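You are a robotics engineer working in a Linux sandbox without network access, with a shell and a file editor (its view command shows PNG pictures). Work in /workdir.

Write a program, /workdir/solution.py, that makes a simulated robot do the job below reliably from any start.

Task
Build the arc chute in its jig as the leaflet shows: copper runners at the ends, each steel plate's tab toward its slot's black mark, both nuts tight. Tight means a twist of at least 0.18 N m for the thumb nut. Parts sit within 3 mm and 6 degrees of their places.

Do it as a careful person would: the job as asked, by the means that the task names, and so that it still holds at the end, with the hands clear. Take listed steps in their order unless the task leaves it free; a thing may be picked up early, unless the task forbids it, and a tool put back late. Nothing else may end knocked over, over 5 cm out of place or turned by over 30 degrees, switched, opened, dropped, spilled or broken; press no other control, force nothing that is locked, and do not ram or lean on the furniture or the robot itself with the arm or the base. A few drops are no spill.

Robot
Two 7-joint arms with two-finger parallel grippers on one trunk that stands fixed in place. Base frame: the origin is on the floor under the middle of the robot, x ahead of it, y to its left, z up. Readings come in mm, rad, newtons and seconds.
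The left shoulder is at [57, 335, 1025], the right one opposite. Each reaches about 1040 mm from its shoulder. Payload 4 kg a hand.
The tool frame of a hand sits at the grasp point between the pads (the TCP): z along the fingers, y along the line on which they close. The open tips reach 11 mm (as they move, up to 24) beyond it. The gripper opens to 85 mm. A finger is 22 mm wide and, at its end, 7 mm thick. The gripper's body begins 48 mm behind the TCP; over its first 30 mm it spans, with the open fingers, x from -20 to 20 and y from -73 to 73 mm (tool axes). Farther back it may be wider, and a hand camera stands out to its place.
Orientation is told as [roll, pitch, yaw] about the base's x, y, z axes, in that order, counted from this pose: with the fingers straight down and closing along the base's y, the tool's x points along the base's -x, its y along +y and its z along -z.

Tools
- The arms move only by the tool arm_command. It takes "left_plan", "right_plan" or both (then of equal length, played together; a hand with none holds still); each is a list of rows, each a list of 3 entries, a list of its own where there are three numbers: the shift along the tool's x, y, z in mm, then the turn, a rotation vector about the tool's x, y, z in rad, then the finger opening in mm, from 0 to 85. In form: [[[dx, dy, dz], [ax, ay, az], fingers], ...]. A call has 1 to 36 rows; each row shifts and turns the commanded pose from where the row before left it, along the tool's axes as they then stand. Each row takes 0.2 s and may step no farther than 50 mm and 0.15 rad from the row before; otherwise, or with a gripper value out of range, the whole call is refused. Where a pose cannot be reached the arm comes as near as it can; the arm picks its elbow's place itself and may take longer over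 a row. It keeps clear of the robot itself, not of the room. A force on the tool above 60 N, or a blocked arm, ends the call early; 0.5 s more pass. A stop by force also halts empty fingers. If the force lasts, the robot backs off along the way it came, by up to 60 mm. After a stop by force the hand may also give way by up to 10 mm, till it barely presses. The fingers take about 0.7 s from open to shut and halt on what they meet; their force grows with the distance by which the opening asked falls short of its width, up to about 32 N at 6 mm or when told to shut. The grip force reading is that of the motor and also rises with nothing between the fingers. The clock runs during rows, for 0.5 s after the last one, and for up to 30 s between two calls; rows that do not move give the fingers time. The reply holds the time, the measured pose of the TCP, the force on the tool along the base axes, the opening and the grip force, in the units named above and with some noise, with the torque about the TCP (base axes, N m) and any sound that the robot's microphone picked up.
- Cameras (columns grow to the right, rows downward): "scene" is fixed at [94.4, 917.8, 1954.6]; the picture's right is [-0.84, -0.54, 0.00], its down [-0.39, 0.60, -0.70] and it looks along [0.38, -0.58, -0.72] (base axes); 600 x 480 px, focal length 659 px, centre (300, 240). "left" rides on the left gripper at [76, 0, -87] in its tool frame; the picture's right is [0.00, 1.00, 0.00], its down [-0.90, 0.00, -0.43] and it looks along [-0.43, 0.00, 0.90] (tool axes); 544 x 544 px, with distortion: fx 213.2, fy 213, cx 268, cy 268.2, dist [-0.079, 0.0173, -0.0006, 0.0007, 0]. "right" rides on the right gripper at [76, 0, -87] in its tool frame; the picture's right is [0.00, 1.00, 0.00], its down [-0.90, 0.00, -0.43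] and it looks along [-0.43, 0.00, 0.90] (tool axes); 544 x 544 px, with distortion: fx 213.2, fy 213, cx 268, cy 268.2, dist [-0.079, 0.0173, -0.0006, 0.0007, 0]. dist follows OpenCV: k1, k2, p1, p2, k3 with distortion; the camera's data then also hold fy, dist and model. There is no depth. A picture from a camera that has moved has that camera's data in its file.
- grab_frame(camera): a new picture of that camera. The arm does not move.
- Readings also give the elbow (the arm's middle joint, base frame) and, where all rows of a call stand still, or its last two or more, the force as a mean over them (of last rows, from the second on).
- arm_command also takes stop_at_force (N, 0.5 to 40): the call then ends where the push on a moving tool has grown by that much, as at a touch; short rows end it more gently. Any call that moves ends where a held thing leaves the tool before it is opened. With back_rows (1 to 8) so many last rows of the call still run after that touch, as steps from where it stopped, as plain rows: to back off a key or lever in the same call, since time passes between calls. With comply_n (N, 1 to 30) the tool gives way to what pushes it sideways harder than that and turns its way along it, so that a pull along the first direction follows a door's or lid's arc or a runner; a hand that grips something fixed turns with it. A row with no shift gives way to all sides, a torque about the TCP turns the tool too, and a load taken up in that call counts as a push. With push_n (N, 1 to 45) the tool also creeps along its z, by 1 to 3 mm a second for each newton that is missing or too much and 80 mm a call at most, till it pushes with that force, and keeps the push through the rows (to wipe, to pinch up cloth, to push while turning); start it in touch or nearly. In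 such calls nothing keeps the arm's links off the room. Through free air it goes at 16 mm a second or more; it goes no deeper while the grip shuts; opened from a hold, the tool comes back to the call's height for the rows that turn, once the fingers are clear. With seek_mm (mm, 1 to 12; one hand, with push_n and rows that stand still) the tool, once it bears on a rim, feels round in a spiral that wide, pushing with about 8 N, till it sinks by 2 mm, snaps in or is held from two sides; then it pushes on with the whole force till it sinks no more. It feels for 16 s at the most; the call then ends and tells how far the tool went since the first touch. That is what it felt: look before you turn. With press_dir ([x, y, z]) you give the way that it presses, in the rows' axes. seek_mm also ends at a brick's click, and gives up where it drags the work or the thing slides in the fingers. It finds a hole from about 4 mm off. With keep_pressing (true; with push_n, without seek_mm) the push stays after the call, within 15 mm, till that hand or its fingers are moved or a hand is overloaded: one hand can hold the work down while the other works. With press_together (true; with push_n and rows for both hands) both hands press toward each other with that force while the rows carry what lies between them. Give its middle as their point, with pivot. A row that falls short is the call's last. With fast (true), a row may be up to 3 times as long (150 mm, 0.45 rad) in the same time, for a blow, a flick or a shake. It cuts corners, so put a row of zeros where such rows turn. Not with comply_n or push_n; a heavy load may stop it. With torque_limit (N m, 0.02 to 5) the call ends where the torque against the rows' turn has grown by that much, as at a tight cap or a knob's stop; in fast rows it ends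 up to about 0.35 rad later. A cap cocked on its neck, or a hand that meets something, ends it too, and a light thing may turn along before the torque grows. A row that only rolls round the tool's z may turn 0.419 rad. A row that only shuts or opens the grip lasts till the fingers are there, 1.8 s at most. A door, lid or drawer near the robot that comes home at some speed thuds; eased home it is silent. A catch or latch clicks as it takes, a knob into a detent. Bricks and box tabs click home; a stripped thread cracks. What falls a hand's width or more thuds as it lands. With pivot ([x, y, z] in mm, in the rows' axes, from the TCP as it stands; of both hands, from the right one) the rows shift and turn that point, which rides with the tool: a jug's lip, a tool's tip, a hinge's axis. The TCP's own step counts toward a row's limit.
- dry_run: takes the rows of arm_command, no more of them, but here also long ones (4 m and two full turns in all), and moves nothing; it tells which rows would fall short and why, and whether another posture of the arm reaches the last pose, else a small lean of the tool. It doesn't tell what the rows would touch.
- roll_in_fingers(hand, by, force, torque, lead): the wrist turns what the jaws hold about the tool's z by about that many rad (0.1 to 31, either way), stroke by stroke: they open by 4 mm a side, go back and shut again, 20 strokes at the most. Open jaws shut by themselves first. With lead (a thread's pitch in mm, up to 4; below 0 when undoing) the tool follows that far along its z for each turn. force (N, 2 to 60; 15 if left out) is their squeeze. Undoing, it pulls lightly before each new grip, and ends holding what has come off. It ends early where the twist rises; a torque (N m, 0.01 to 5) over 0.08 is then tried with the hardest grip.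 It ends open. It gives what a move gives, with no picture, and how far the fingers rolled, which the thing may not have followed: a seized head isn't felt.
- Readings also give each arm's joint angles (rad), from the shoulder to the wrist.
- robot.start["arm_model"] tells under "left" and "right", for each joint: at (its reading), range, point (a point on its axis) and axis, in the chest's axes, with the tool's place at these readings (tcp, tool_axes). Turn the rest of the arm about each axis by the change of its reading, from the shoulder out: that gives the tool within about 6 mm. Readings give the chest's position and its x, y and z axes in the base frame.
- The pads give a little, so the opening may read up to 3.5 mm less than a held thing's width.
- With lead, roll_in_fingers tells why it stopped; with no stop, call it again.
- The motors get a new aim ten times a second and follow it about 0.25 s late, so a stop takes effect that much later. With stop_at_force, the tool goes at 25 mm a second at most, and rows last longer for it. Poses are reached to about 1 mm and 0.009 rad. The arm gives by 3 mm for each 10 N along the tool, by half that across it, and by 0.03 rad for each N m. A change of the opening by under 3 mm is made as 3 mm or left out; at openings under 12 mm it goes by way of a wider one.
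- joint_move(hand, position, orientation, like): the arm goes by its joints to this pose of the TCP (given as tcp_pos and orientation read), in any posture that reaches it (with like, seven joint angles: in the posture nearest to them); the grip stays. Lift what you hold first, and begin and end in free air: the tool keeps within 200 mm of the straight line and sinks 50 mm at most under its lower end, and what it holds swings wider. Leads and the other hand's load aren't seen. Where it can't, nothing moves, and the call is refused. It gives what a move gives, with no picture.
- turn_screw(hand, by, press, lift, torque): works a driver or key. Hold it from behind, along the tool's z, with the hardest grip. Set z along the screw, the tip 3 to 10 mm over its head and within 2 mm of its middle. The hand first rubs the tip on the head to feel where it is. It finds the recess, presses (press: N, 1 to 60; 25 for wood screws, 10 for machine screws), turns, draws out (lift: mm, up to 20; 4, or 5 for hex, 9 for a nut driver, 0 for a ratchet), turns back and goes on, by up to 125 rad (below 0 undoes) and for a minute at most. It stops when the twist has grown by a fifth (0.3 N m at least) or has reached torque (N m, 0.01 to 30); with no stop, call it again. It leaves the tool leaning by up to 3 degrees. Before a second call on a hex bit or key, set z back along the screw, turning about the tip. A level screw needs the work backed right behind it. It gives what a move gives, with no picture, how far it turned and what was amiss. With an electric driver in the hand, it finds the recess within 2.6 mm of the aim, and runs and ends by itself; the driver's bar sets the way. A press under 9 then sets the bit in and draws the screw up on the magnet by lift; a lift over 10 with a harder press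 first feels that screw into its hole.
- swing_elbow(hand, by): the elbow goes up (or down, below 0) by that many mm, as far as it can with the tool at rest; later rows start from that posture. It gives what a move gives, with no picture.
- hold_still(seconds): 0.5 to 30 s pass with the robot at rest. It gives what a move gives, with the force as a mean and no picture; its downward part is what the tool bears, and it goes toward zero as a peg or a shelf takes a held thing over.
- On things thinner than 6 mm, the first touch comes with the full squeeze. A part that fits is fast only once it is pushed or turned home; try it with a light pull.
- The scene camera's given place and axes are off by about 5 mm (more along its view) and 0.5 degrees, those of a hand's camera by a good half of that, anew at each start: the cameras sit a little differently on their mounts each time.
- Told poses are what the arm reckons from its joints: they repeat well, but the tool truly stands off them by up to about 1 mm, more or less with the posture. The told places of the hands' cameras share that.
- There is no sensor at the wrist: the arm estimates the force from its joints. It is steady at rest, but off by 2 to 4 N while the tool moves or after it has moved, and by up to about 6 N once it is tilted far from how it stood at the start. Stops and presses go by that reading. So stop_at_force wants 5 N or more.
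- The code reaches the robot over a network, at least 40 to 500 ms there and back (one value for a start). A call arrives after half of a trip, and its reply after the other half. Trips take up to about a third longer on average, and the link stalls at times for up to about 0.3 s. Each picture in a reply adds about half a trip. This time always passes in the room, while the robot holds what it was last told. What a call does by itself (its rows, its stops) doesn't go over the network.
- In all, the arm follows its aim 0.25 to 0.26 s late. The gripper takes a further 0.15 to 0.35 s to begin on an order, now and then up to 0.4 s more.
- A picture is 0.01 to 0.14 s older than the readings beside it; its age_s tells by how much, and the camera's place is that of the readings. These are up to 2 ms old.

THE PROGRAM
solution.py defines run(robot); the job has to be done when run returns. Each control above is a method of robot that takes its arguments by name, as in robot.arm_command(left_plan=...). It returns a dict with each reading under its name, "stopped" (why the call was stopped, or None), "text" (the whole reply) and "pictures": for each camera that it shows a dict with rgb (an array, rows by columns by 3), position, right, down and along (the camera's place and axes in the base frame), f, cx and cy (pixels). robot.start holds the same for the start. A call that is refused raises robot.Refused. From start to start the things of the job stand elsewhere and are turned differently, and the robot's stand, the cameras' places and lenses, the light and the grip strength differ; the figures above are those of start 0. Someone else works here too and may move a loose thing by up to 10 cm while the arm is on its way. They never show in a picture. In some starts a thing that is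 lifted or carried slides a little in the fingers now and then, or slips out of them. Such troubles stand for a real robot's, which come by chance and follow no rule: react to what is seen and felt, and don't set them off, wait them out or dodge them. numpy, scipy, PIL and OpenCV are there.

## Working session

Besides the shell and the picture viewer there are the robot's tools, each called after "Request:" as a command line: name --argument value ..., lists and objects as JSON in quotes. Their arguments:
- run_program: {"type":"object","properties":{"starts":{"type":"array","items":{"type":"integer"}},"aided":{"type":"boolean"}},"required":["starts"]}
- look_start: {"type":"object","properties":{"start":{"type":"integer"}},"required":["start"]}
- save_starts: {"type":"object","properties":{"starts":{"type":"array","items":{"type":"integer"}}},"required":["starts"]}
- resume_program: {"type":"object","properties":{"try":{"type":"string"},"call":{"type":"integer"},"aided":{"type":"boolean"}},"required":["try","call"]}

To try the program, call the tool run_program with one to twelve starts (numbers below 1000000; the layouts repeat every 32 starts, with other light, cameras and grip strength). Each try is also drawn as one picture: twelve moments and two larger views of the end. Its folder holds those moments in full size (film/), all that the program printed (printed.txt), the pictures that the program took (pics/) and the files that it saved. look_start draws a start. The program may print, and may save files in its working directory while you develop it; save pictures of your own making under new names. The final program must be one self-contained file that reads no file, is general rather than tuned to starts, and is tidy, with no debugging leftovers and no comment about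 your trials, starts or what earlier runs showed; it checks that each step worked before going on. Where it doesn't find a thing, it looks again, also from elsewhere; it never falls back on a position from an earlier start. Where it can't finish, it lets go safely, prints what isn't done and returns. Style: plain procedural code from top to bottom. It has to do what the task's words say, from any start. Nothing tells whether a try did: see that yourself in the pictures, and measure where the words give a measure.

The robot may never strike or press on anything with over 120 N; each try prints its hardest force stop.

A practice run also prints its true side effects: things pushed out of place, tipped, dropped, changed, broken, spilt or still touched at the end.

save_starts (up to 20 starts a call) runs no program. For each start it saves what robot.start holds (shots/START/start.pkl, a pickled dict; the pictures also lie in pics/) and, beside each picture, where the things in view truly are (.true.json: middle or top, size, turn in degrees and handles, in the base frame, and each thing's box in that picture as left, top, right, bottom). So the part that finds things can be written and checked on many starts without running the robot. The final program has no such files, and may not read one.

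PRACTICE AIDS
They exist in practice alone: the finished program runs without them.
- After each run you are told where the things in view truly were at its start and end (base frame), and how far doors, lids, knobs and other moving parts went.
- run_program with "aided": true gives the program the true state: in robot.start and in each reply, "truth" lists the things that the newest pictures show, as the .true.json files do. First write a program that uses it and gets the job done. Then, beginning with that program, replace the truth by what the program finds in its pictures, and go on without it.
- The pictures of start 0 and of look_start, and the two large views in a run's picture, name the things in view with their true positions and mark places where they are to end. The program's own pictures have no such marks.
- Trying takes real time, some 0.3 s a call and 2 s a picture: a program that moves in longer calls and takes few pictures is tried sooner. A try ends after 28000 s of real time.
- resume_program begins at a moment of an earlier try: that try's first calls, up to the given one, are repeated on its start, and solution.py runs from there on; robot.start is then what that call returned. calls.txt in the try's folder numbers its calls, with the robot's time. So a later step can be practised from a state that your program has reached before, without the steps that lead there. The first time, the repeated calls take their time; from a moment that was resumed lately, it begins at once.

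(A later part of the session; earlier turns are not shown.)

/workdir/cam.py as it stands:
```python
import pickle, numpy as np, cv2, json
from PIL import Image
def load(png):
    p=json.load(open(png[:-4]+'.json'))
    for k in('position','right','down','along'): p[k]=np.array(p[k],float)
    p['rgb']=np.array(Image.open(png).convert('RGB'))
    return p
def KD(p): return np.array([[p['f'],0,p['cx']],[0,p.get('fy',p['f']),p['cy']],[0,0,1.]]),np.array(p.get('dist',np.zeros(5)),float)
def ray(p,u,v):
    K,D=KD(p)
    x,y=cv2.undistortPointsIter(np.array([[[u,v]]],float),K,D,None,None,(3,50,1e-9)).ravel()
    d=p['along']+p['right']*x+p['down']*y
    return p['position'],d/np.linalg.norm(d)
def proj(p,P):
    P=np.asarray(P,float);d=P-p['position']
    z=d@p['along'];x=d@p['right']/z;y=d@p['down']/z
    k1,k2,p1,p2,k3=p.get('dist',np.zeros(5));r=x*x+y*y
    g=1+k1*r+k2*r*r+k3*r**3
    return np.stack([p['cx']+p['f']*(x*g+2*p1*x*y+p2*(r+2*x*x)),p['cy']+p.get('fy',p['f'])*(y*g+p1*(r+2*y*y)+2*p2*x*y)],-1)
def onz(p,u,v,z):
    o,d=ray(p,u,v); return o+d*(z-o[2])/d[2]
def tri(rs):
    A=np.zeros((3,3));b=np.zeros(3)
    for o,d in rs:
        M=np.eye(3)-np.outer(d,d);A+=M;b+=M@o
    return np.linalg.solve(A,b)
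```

```bash
cd /workdir; cat runs/004_start0/printed.txt | cut -c1-220 | head -70; ls runs/004_start0/pics | grep png; cat > pk.py <<'E'
import sys,pickle
from PIL import Image
def pic(f):
    d=pickle.load(open(f,'rb'));return list(d['pictures'].values())[0]
if __name__=='__main__':
    a=sys.argv;crop=None if a[4]=='-' else tuple(map(int,a[4].split(',')));sc=float(a[3]);cols=int(a[2])
    ims=[]
    for f in a[5:]:
        im=Image.fromarray(pic(f)['rgb'])
        if crop: im=im.crop(crop)
        if sc<0: im=im.rotate(180)
        ims.append(im.resize((int(im.width*abs(sc)),int(im.height*abs(sc))),Image.LANCZOS))
    w=max(i.width for i in ims);h=max(i.height for i in ims)
    W=Image.new('RGB',(w*cols,h*((len(ims)+cols-1)//cols)))
    for k,i in enumerate(ims): W.paste(i,((k%cols)*w,(k//cols)*h))
    W.save(a[1])
E
R=runs/004_start0; python3 pk.py v/a.png 2 2 60,0,484,330 $R/m0.pkl $R/m1.pkl $R/l1.pkl $R/l0.pkl
```

```text
clock: 7.4
left_tcp_pos: [307.4, 576.3, 1098.1]
left_orientation: [0.0, 0.0, 0.0]
left_ft_force: [-0.5, 0.5, 0.2]
left_wrist_torque: [-0.1, 0.19, -0.21]
left_width: 85.3
left_finger_force: 0.1
left_joint angles: [-0.538, 0.082, 0.276, 1.607, -0.023, 1.456, -2.327]
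left_elbow: [88.0, 353.9, 1444.1]
right_tcp_pos: [620.2, -280.4, 1000.3]
right_orientation: [-0.002, 0.171, 3.138]
right_ft_force: [0.9, 2.2, 0.9]
right_wrist_torque: [-0.12, 0.08, -0.29]
right_width: 85.3
right_finger_force: 0.0
right_joint angles: [0.113, 0.515, 0.033, 1.332, -0.002, 1.124, -0.089]
right_elbow: [266.9, -311.9, 1390.9]
chest position: [0.0, 0.0, 1024.9]
chest axes: [[1.0, 0.0, 0.0], [0.0, 1.0, 0.0], [0.0, 0.0, 1.0]]
go right [700, -280, 950] [0.0, 0.34906585039886595, 3.141592653589793] -> [700.3, -279.8, 949.7] [0.0, 0.351, -3.136] [1.5, 1.5, 0.0] 85.3 None [] 8.7
    [0.112, 0.628, 0.038, 1.351, 0.009, 0.813, -0.086]
go right [700, -280, 860] [0.0, 0.34906585039886595, 3.141592653589793] -> [699.9, -280.1, 860.3] [0.0, 0.349, 3.136] [0.2, -0.6, 0.7] 85.3 None [] 9.9
    [0.117, 0.737, 0.044, 1.466, 0.007, 0.593, -0.099]
go right [700, -200, 860] [0.0, 0.34906585039886595, 3.141592653589793] -> [699.6, -198.8, 859.5] [0.0, 0.347, -3.136] [1.7, -0.4, 2.4] 85.3 None [] 11.3
    [0.29, 0.763, 0.094, 1.412, 0.021, 0.63, -0.243]
go right [700, -200, 930] [0.0, 0.34906585039886595, 3.141592653589793] -> [699.8, -201.1, 930.8] [-0.002, 0.349, 3.138] [0.0, 1.6, -0.8] 85.3 None [] 12.4
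    [0.288, 0.675, 0.096, 1.328, 0.023, 0.799, -0.241]
go right [700, 0, 930] [0.0, 0.43633231299858233, 3.141592653589793] -> [700.7, -0.3, 928.6] [0.007, 0.438, 3.14] [-1.1, 0.6, 0.0] 85.3 None [] 14.2
    [0.672, 0.829, 0.211, 1.072, 0.101, 0.881, -0.611]
go right [690, 0, 900] [0.0, 0.43633231299858233, 3.141592653589793] -> [688.9, 0.6, 899.9] [-0.002, 0.436, -3.136] [-1.0, 1.1, -1.5] 85.3 None [] 15.2
    [0.682, 0.831, 0.208, 1.171, 0.103, 0.778, -0.623]
go right [690, 0, 840] [0.0, 0.43633231299858233, 3.141592653589793] -> [690.4, 0.4, 840.0] [0.003, 0.44, 3.14] [0.3, 1.0, 0.8] 29.6 None [] 16.8
    [0.695, 0.908, 0.225, 1.223, 0.106, 0.658, -0.663]
go right [660, 0, 820] [0.0, 0.6981317007977319, 3.141592653589793] -> [660.2, -1.4, 821.3] [-0.012, 0.696, 3.133] [1.1, -1.3, -1.0] 29.6 None [] 18.0
    [1.009, 0.911, 0.553, 1.609, 0.182, 0.162, -0.944]
go right [690, 0, 930] [0.0, 0.5235987755982991, 3.141592653589793] -> [689.9, 1.4, 929.6] [0.007, 0.522, -3.138] [1.4, 0.8, 0.2] 85.3 None [] 19.7
    [0.75, 0.778, 0.279, 1.227, 0.138, 0.723, -0.672]
go right [885.08 -87.31 895.82] [0.20406524376939106, 0.8547494954458625, -3.048395309133231] -> [884.9, -86.4, 896.6] [0.203, 0.857, -3.051] [0.3, 0.2, 2.1] 85.3 None [] 21.5
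    [0.632, 1.101, 0.49, 0.937, 0.241, 0.461, -0.738]
go right [903.38  10.99 895.82] [0.20406524376939106, 0.8547494954458625, -3.048395309133231] -> [902.5, 10.5, 893.5] [0.209, 0.857, -3.044] [-0.6, 0.1, 0.4] 85.3 None [] 22.8
    [0.641, 1.318, 0.478, 0.4, 0.206, 0.82, -0.759]
go right [852.98  20.35 834.54] [0.20406524376939106, 0.8547494954458625, -3.048395309133231] -> [853.8, 20.1, 836.0] [0.203, 0.855, -3.046] [0.9, 0.6, -0.5] 85.3 None [] 24.1
    [0.782, 1.26, 0.559, 0.785, 0.25, 0.569, -0.929]
go right [834.68 -77.95 834.54] [0.20406524376939106, 0.8547494954458625, -3.048395309133231] -> [833.5, -75.2, 834.5] [0.199, 0.852, -3.056] [-1.7, 1.8, 0.6] 85.3 None [] 25.4
    [0.773, 1.126, 0.6, 1.18, 0.279, 0.278, -0.922]
go right [700, -200, 1000] [0.0, 0.34906585039886595, 3.141592653589793] -> [701.4, -203.1, 999.6] [-0.002, 0.346, -3.138] [-2.1, -0.6, -0.7] 85.3 None [] 27.6
    [0.234, 0.623, 0.01, 1.19, 0.08, 0.991, -0.255]
go right [600, -450, 1000] [0.0, 0.34906585039886595, 3.141592653589793] -> [600.8, -449.1, 1001.0] [-0.001, 0.351, -3.138] [0.3, 0.4, -0.6] 85.3 None [] 29.6
    [-0.316, 0.394, -0.061, 1.576, -0.094, 0.836, 0.319]
go left [939.98 207.59 895.82] [0.20406524376939106, 0.8547494954458625, -3.048395309133231] -> [940.3, 207.7, 898.0] [0.201, 0.857, -3.047] [-1.0, 1.3, 1.3] 85.3 None [] 39.1
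    [0.112, 1.061, -0.031, 0.949, -0.056, 0.258, -0.07]
go left [921.68 109.29 895.82] [0.20406524376939106, 0.8547494954458625, -3.048395309133231] -> [921.9, 109.8, 895.3] [0.203, 0.858, -3.054] [0.2, -0.2, -0.7] 85.3 None [] 41.1
    [0.333, 1.066, 0.148, 0.951, -0.08, 0.258, -0.246]
go left [871.28 118.65 834.54] [0.20406524376939106, 0.8547494954458625, -3.048395309133231] -> [871.8, 117.5, 834.6] [0.2, 0.855, -3.046] [0.4, 0.4, 0.4] 85.3 None [] 42.9
    [0.367, 1.044, 0.161, 1.236, -0.094, 0.003, -0.258]
go left [889.58 216.95 834.54] [0.20406524376939106, 0.8547494954458625, -3.048395309133231] -> [889.5, 217.2, 834.2] [0.211, 0.852, -3.045] [0.0, 0.2, 0.6] 85.3 None [] 44.4
    [0.07, 1.042, -0.091, 1.239, 0.045, -0.007, -0.122]
go left [700, 280, 950] [0.0, 0.34906585039886595, 3.141592653589793] -> [700.3, 281.0, 950.3] [0.005, 0.351, 3.137] [-0.5, 0.2, 0.1] 85.3 None [] 46.4
    [0.068, 0.628, -0.03, 1.349, 0.056, 0.815, -0.113]
go left [560, 280, 850] [0.0, 0.0, 3.141592653589793] -> [559.1, 279.0, 850.0] [-0.007, -0.001, -3.141] [-0.4, -0.2, -0.5] 85.3 None [] 48.1
    [0.08, 0.663, -0.037, 1.588, 0.038, 0.895, -0.134]
go left [560, 280, 950] [0.0, 0.0, 3.141592653589793] -> [560.4, 280.6, 949.4] [-0.002, -0.005, -3.142] [0.3, -0.2, -0.1] 85.3 None [] 50.1
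    [0.072, 0.543, -0.042, 1.442, 0.026, 1.162, -0.117]
go left [700, 170, 900] [1.1102230246251565e-16, -0.5235987755982989, 1.5707963267948966] -> [700.1, 170.0, 901.0] [-0.004, -0.516, 1.573] [-1.8, 0.5, 1.7] 85.3 None [] 53.0
    [0.44, 1.239, -0.098, 0.309, 0.565, 1.815, 1.166]
go left [720, 130, 900] [-0.17453292519943286, 0.0, 1.5707963267948961] -> [720.7, 130.5, 899.5] [-0.174, -0.005, 1.571] [-0.7, 0.7, 0.4] 85.3 None [] 54.6
    [0.197, 0.944, -0.323, 0.887, 0.353, 1.192, 1.093]
000_left.png
000_right.png
000_scene.png
004_right.png
006_right.png
008_right.png
012_right.png
014_right.png
016_right.png
019_right.png
022_right.png
024_right.png
027_right.png
029_right.png
036_left.png
038_left.png
041_left.png
043_left.png
047_left.png
050_left.png
053_left.png
```

View /workdir/v/a.png

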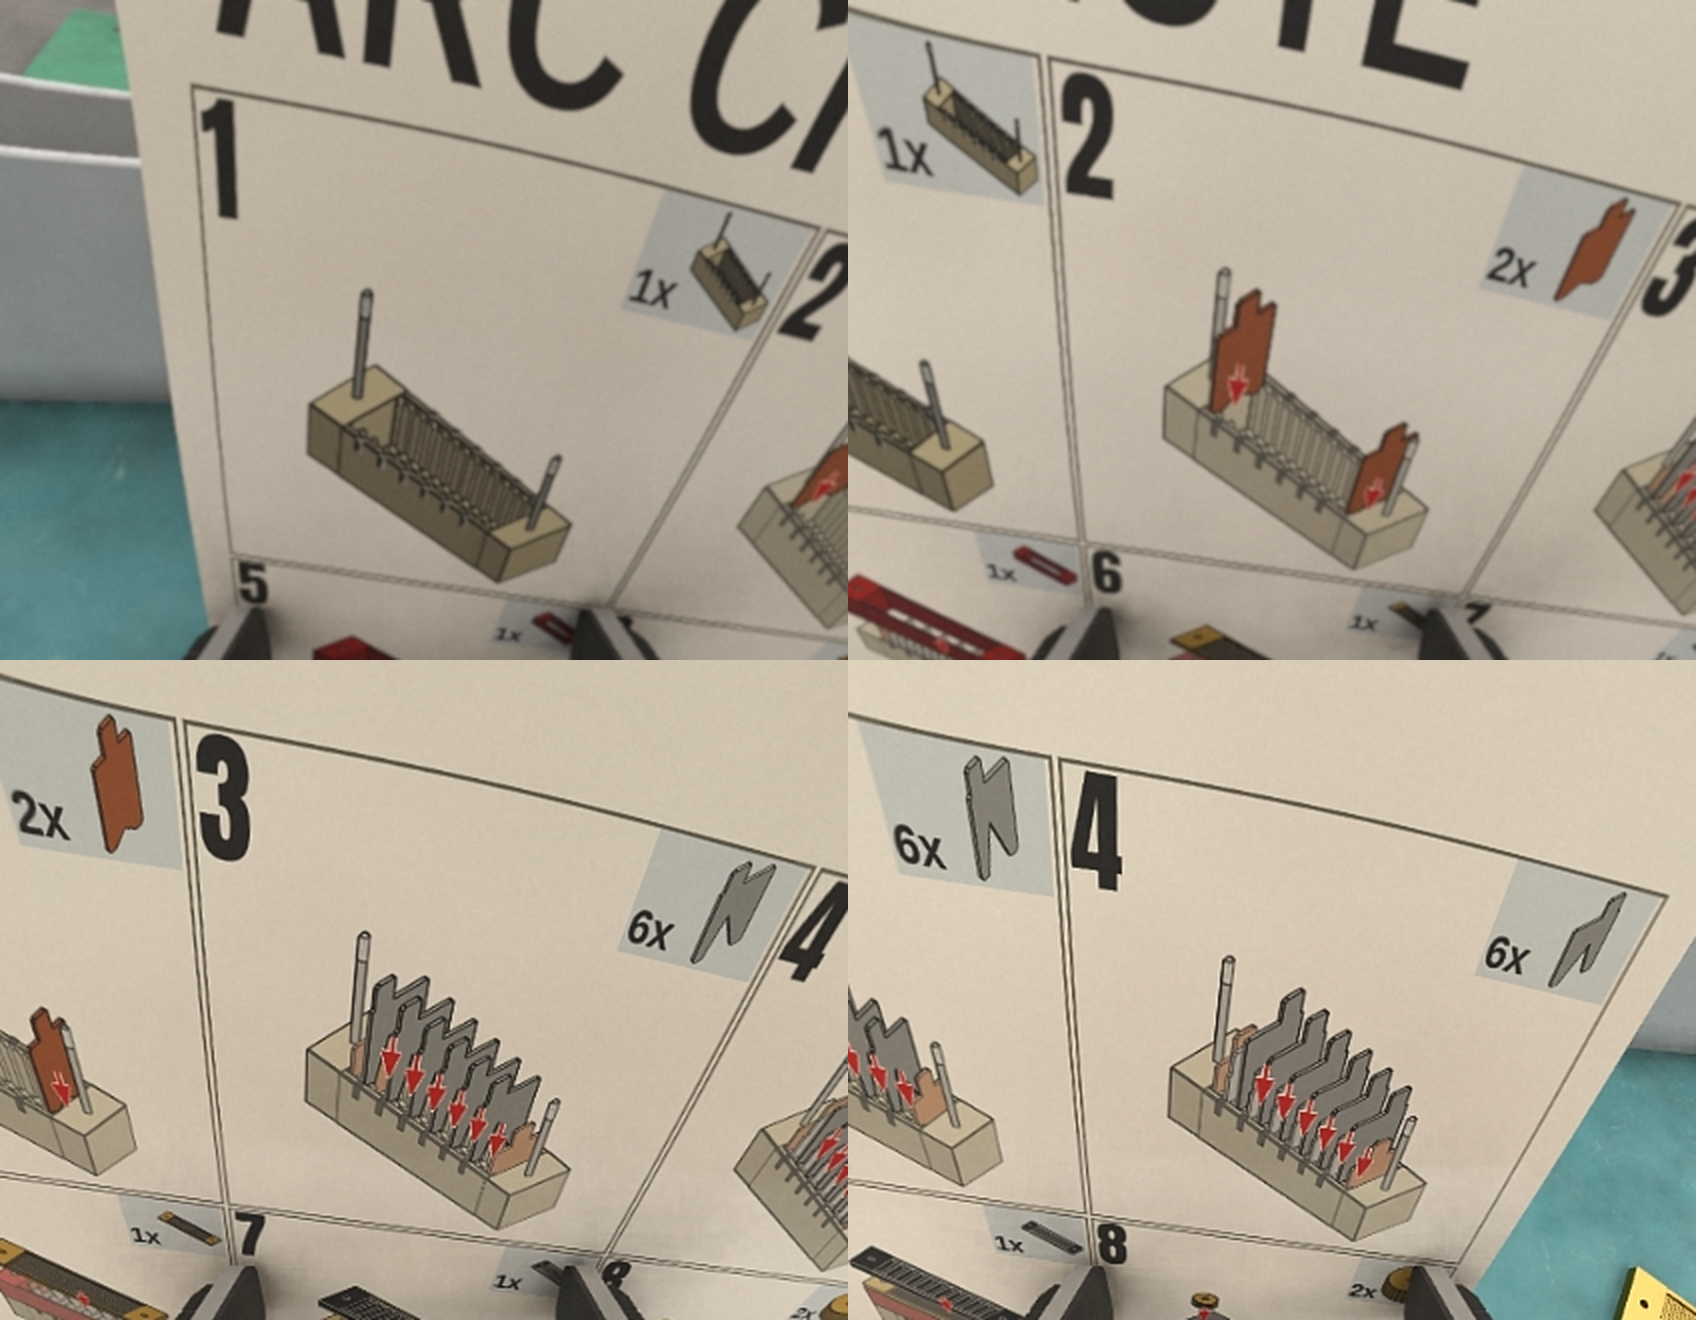

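```bash
cd /workdir; R=runs/004_start0; python3 pk.py v/a.png 2 2 60,0,484,330 $R/m3.pkl $R/m2.pkl $R/l2.pkl $R/l3.pkl;  python3 pk.py v/b.png 2 2 60,40,484,400 $R/b3.pkl $R/b4.pkl $R/b5.pkl $R/b6.pkl; python3 pk.py v/c.png 2 2 60,40,484,400 $R/b1.pkl $R/b2.pkl $R/c0.pkl $R/c2.pkl
```

```text
(no output)
```

View /workdir/v/a.png

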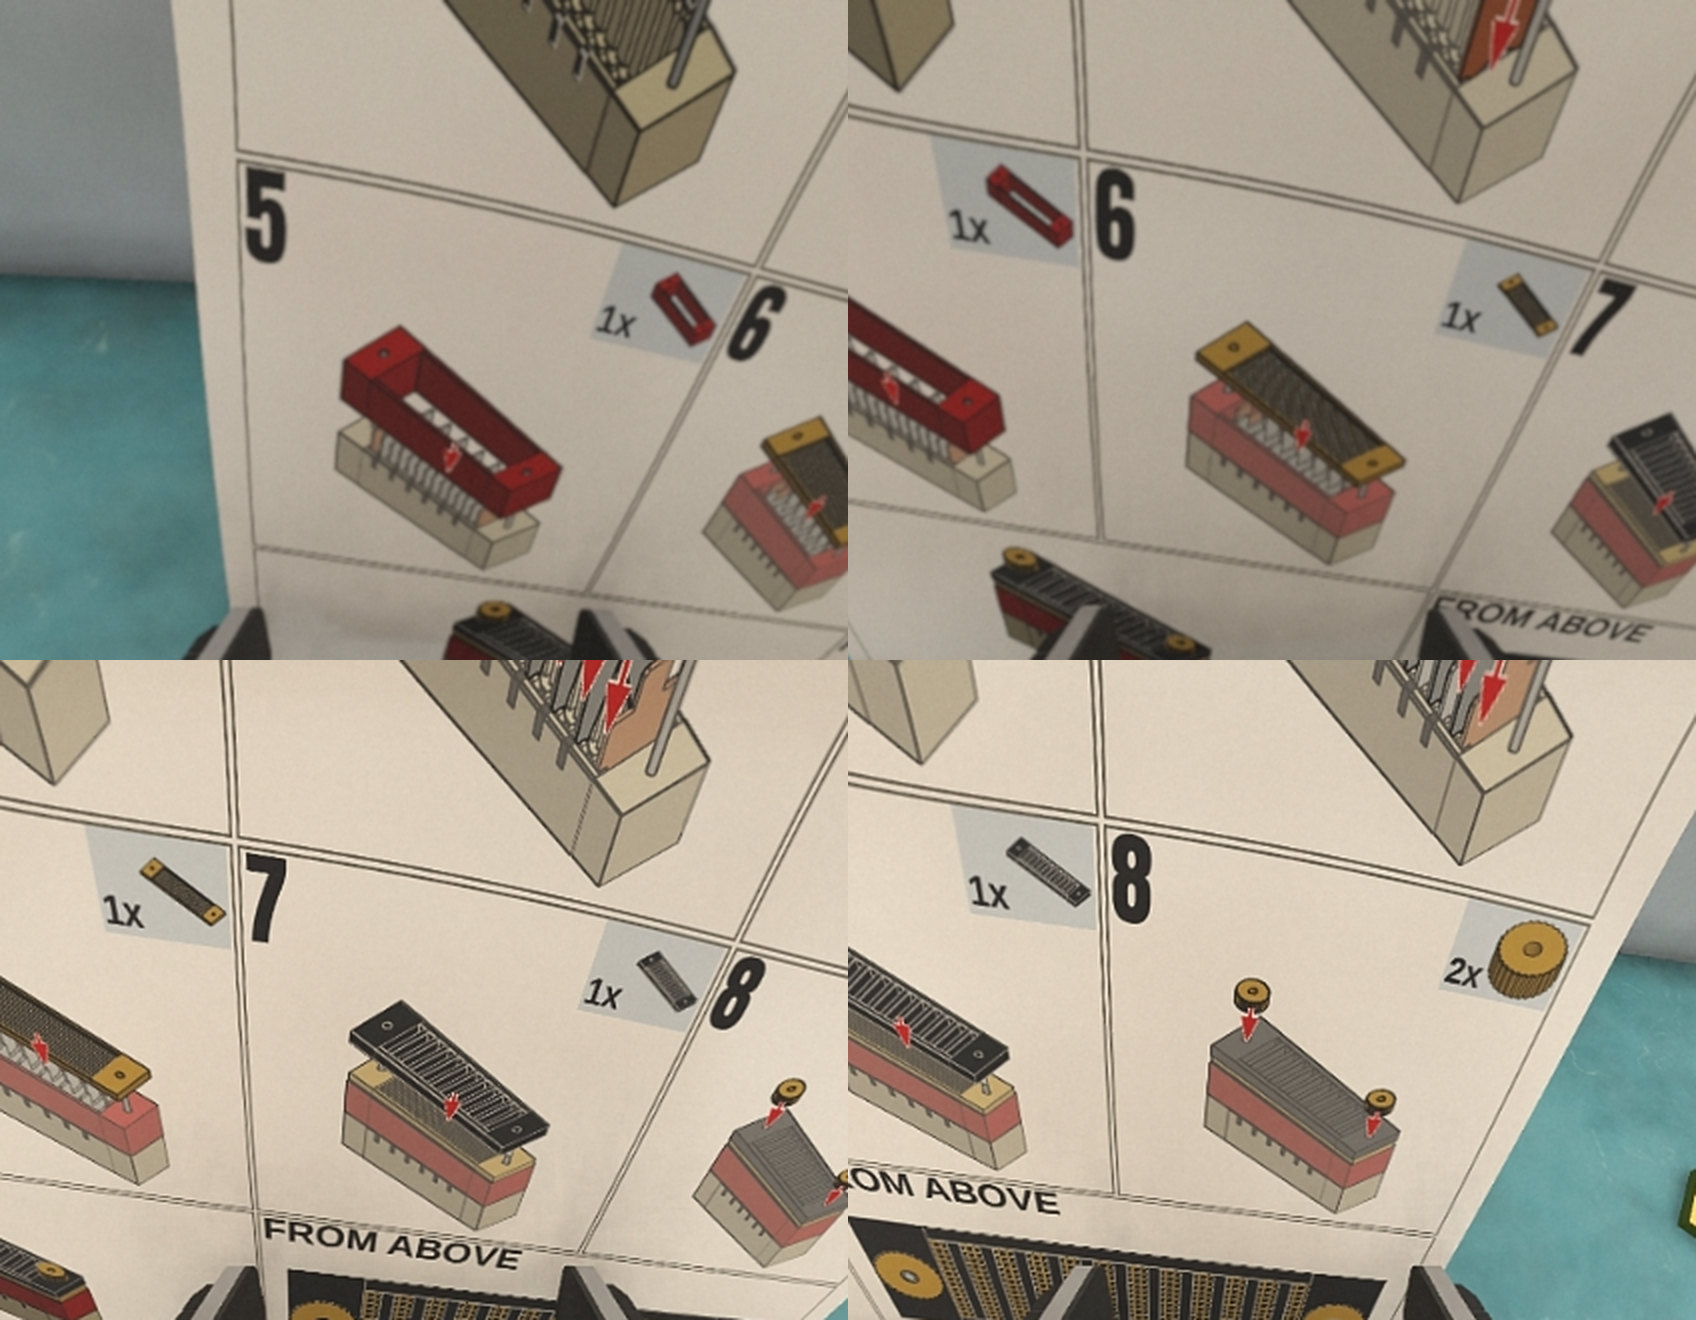

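View /workdir/v/b.png

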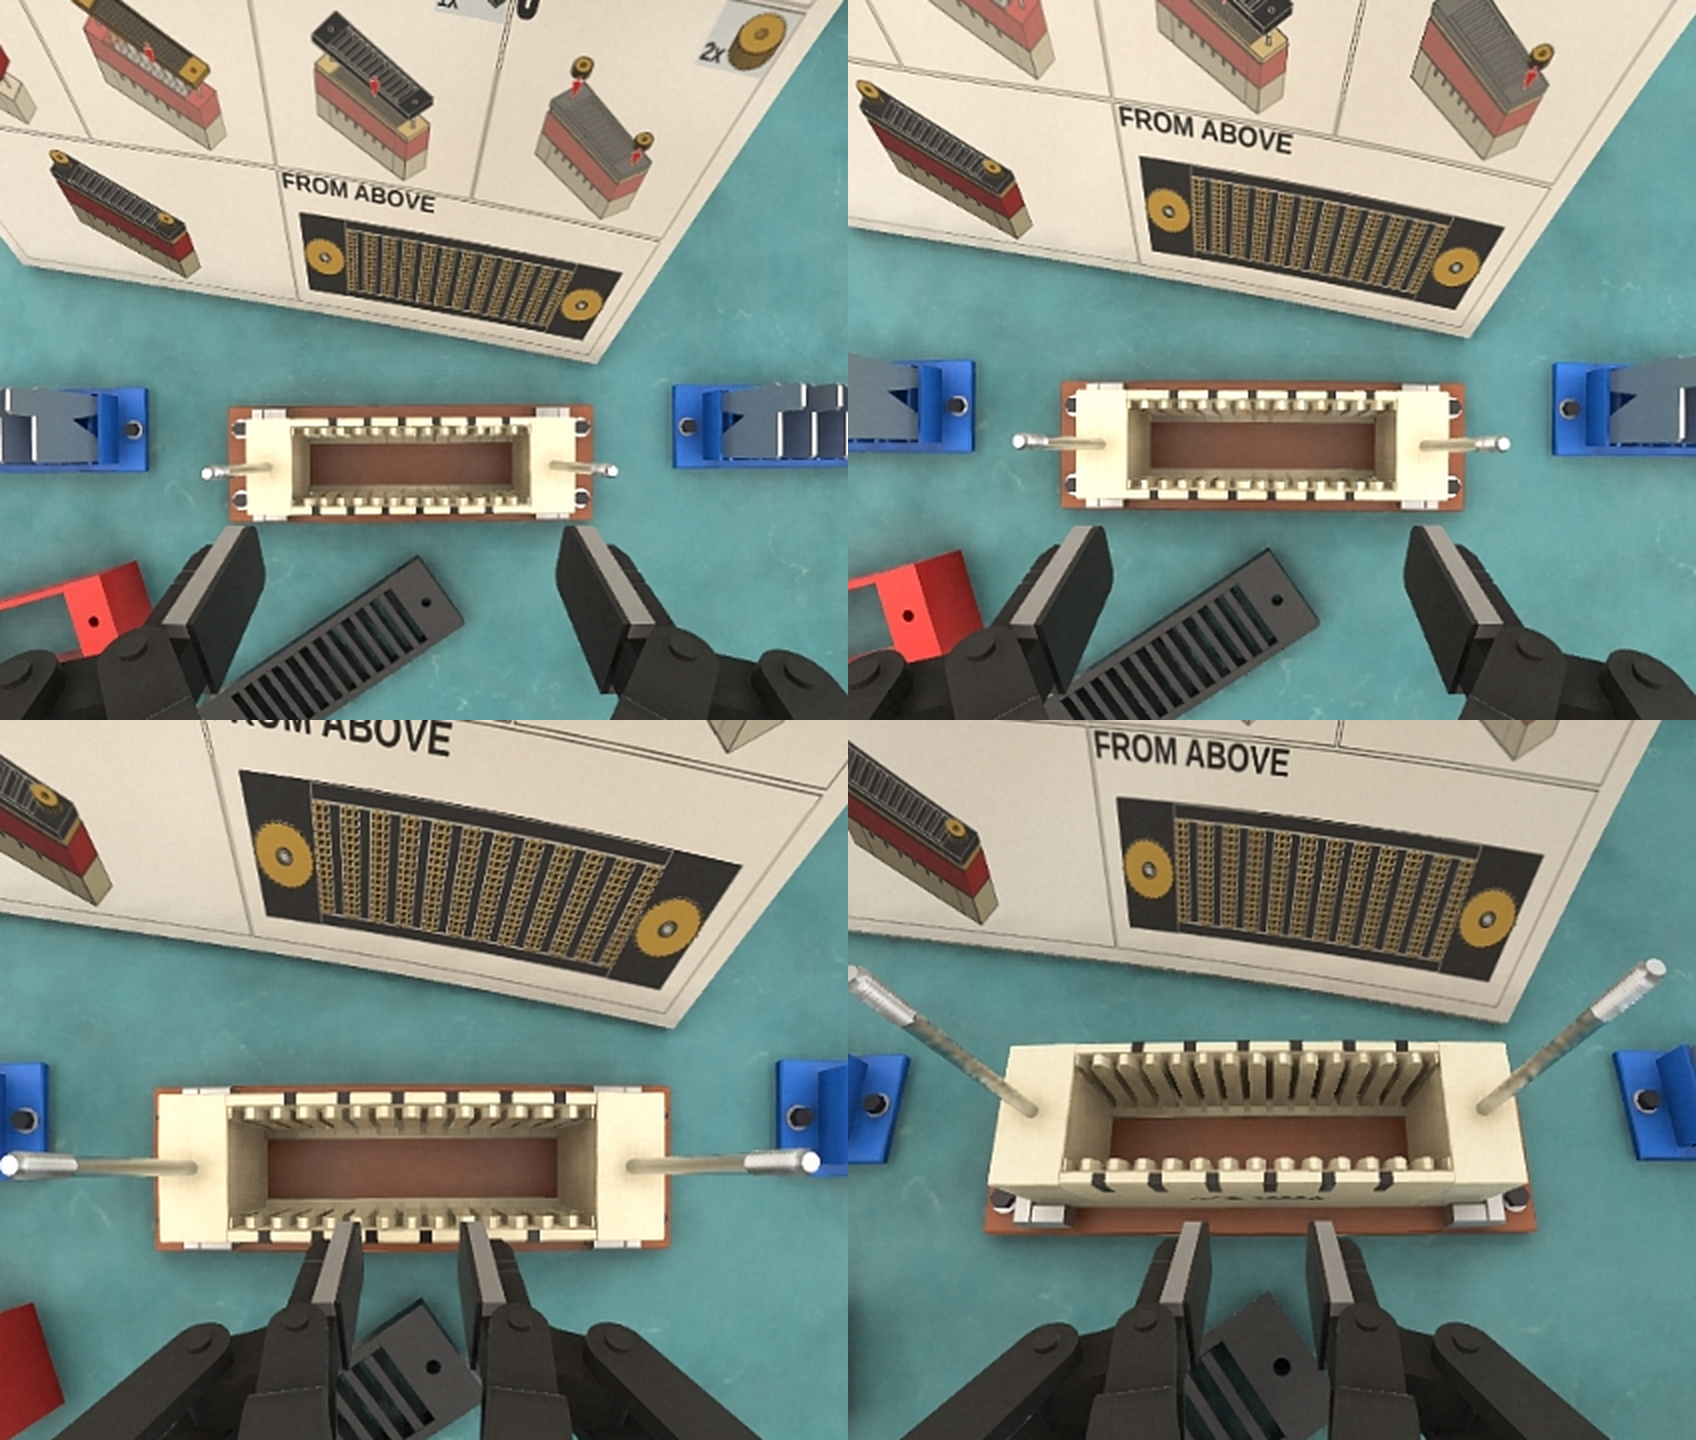

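View /workdir/v/c.png

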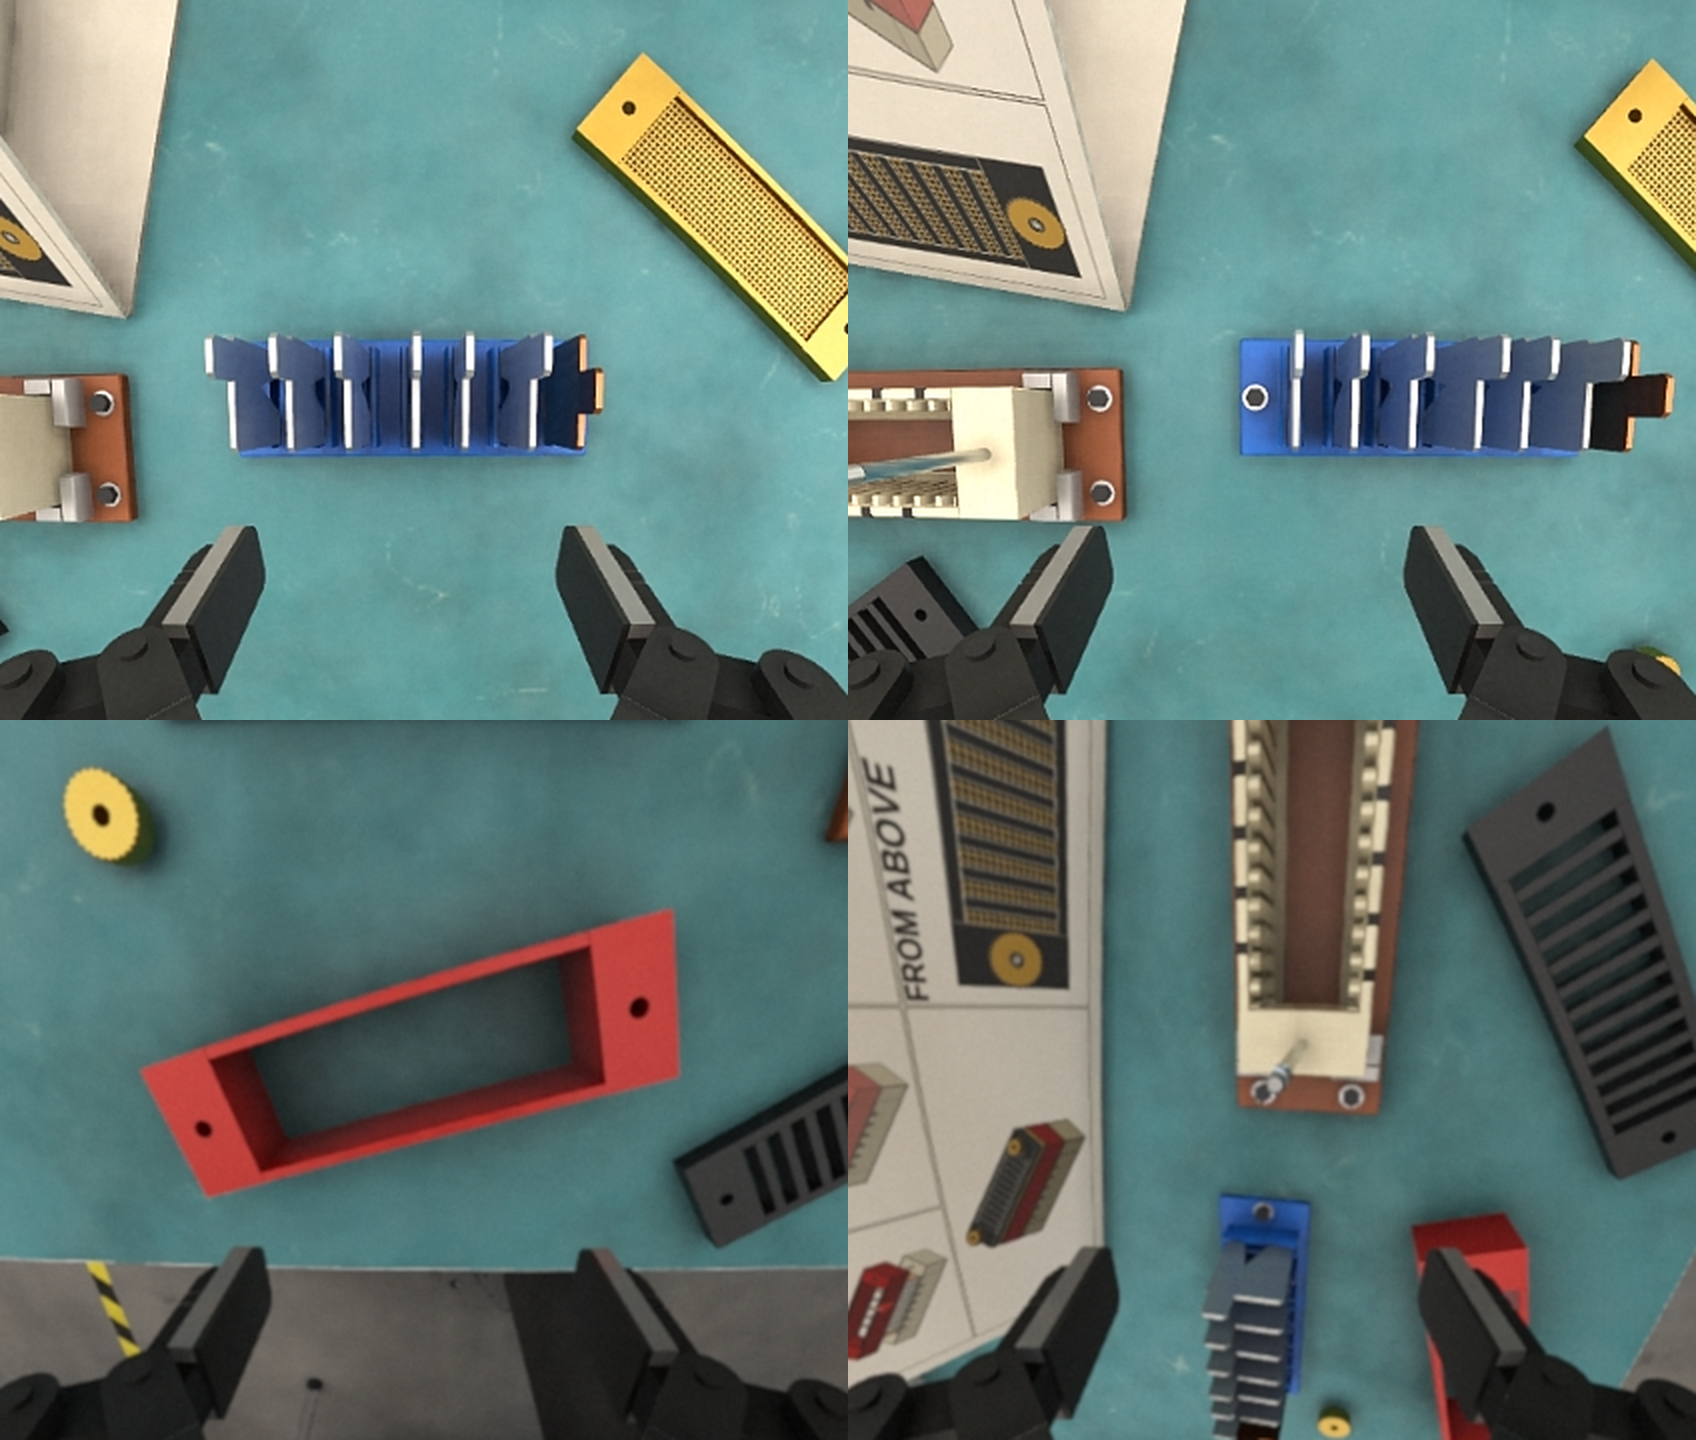

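```bash
cd /workdir; cat > ortho.py <<'E'
from cam import *
from pk import pic
from PIL import ImageDraw
def ortho(p,z,xr,yr,s=6,grid=10):
    xs=np.arange(xr[1],xr[0],-1/s);ys=np.arange(yr[1],yr[0],-1/s)
    X,Y=np.meshgrid(xs,ys,indexing='ij')
    uv=proj(p,np.stack([X,Y,np.full_like(X,z)],-1)).astype(np.float32)
    im=Image.fromarray(cv2.remap(p['rgb'],uv[...,0],uv[...,1],cv2.INTER_CUBIC))
    d=ImageDraw.Draw(im)
    for x in range(int(np.ceil(xr[0]/grid))*grid,int(xr[1]),grid):
        for y in range(int(np.ceil(yr[0]/grid))*grid,int(yr[1]),grid):
            d.point([((yr[1]-y)*s+a,(xr[1]-x)*s+b) for a,b in((0,0),(1,0),(-1,0),(0,1),(0,-1))],fill=(255,0,255))
        d.text((0,(xr[1]-x)*s),str(x),fill=(255,255,0))
    for y in range(int(np.ceil(yr[0]/grid))*grid,int(yr[1]),grid): d.text(((yr[1]-y)*s,0),str(y),fill=(255,255,0))
    return im
def vs(ims,out):
    W=Image.new('RGB',(max(i.width for i in ims),sum(i.height for i in ims)));y=0
    for i in ims: W.paste(i,(0,y));y+=i.height
    W.save(out)
E
python3 -c "
from ortho import *
R='runs/004_start0/'
b3,b4,b5,b6=[pic(R+f'b{i}.pkl') for i in (3,4,5,6)]
f=lambda u,v,k:((u-848*(k%2))/2+60-.25,(v-720*(k//2))/2+40-.25)
def T(*pts): 
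    print(tri([ray(b,*f(*q,k)) for k,(b,q) in enumerate(zip((b3,b4,b5,b6),pts)) if q]).round(1))
T((208,472),(1019,441),(10,1165),(855,975))
T((612,471),(1504,444),(811,1161),(1656,967))
T((268,467),(1102,443),(192,1168),(1033,1110))
T((552,466),(1424,446),(631,1166),(1483,1108))
T((248,419),(1078,391),(160,1094),(1009,1046))
T((574,419),(1447,394),(663,1092),(1503,1043))
T(None,None,(268,1138),(1113,1120))
T((228,406),(1061,381),(155,1087),None)
vs([ortho(b,788,(690,775),(-115,115),7) for b in (b4,b5,b6)],'v/a.png')
"
```

```text
[725.3  86.1 867.2]
[725.3 -80.8 868.8]
[725.7  85.7 793. ]
[725.6 -80.1 795.3]
[753.4  98.6 793.3]
[753.  -92.5 795.2]
[740.9  73.3 744.5]
[767.2 131.9 743.2]
```

View /workdir/v/a.png

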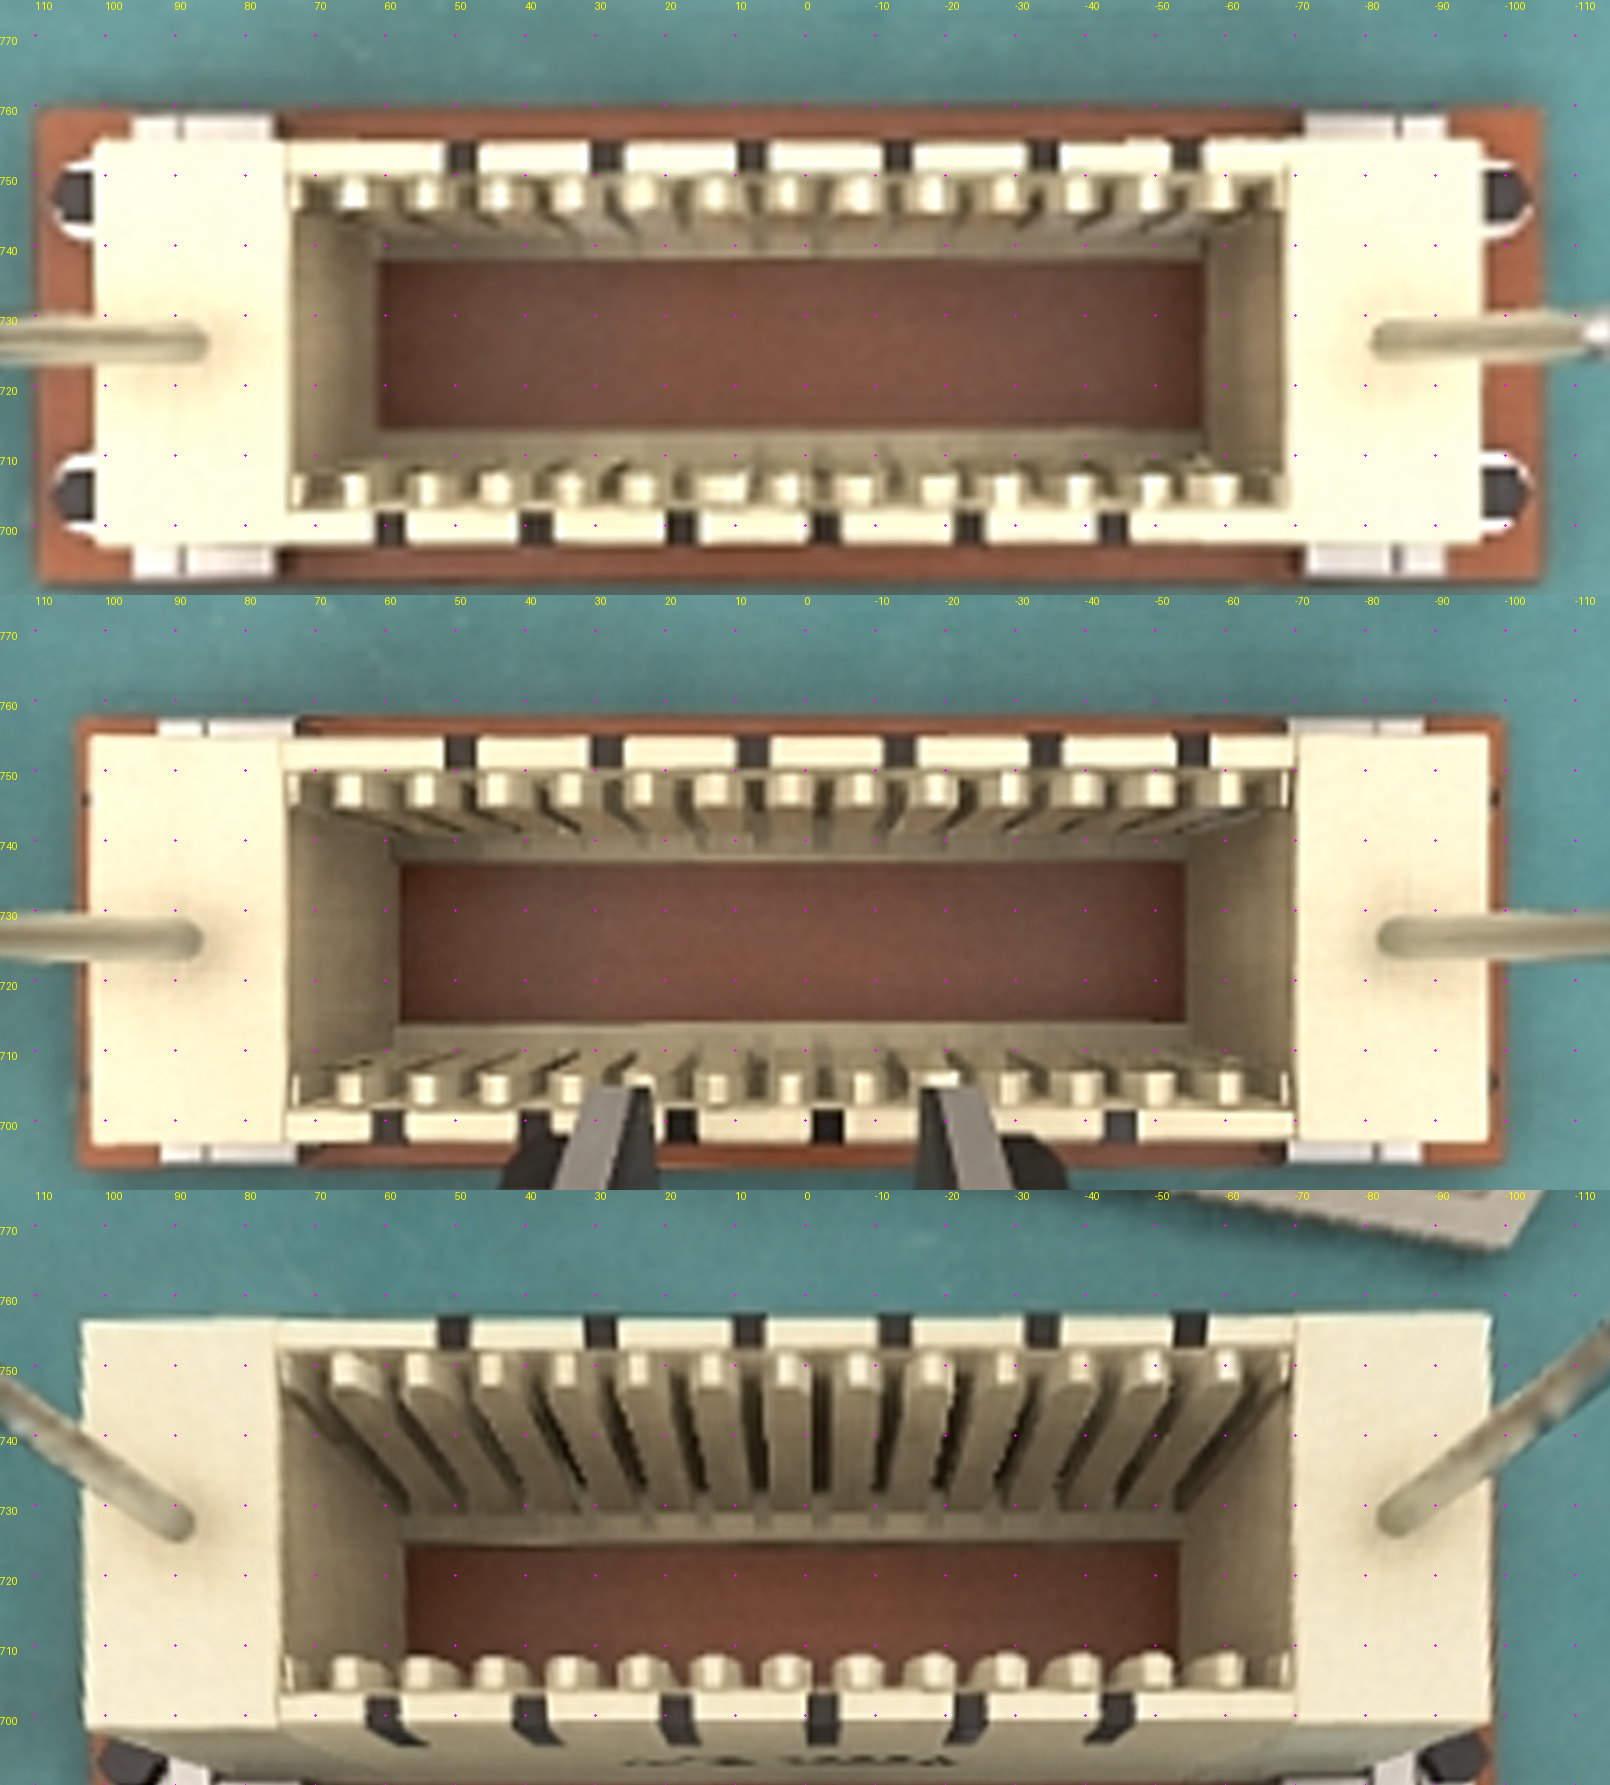

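```bash
cd /workdir; ls -la --time-style=full-iso runs/004_start0 | head -8; ls -la --time-style=full-iso solution.py; python3 -c "
from ortho import *
ims=[]
for s in range(32):
    p=pickle.load(open(f'shots/{s}/start.pkl','rb'))['pictures']['scene']
    im=ortho(p,745,(440,1060),(-680,680),0.33,100); ImageDraw.Draw(im).text((200,10),'S%d'%s,fill='red'); ims.append(im)
w,h=ims[0].size
W=Image.new('RGB',(w*4,h*8))
for i,m in enumerate(ims): W.paste(m,(i%4*w,i//4*h))
W.save('v/a.png')
"
```

```text
total 17048
drwxr-xr-x 4 agent agent    4096 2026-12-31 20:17:55.195688474 +0000 .
drwxr-xr-x 4 agent agent    4096 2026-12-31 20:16:55.623685962 +0000 ..
-rw-r--r-- 1 agent agent  893309 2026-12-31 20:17:02.936493818 +0000 b0.pkl
-rw-r--r-- 1 agent agent  893309 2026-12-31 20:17:04.576271011 +0000 b1.pkl
-rw-r--r-- 1 agent agent  893309 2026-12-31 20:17:06.105528965 +0000 b2.pkl
-rw-r--r-- 1 agent agent  893309 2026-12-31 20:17:08.899018773 +0000 b3.pkl
-rw-r--r-- 1 agent agent  893309 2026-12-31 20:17:10.157577913 +0000 b4.pkl
-rw-r--r-- 1 agent agent 3014 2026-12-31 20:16:37.325545070 +0000 solution.py
```

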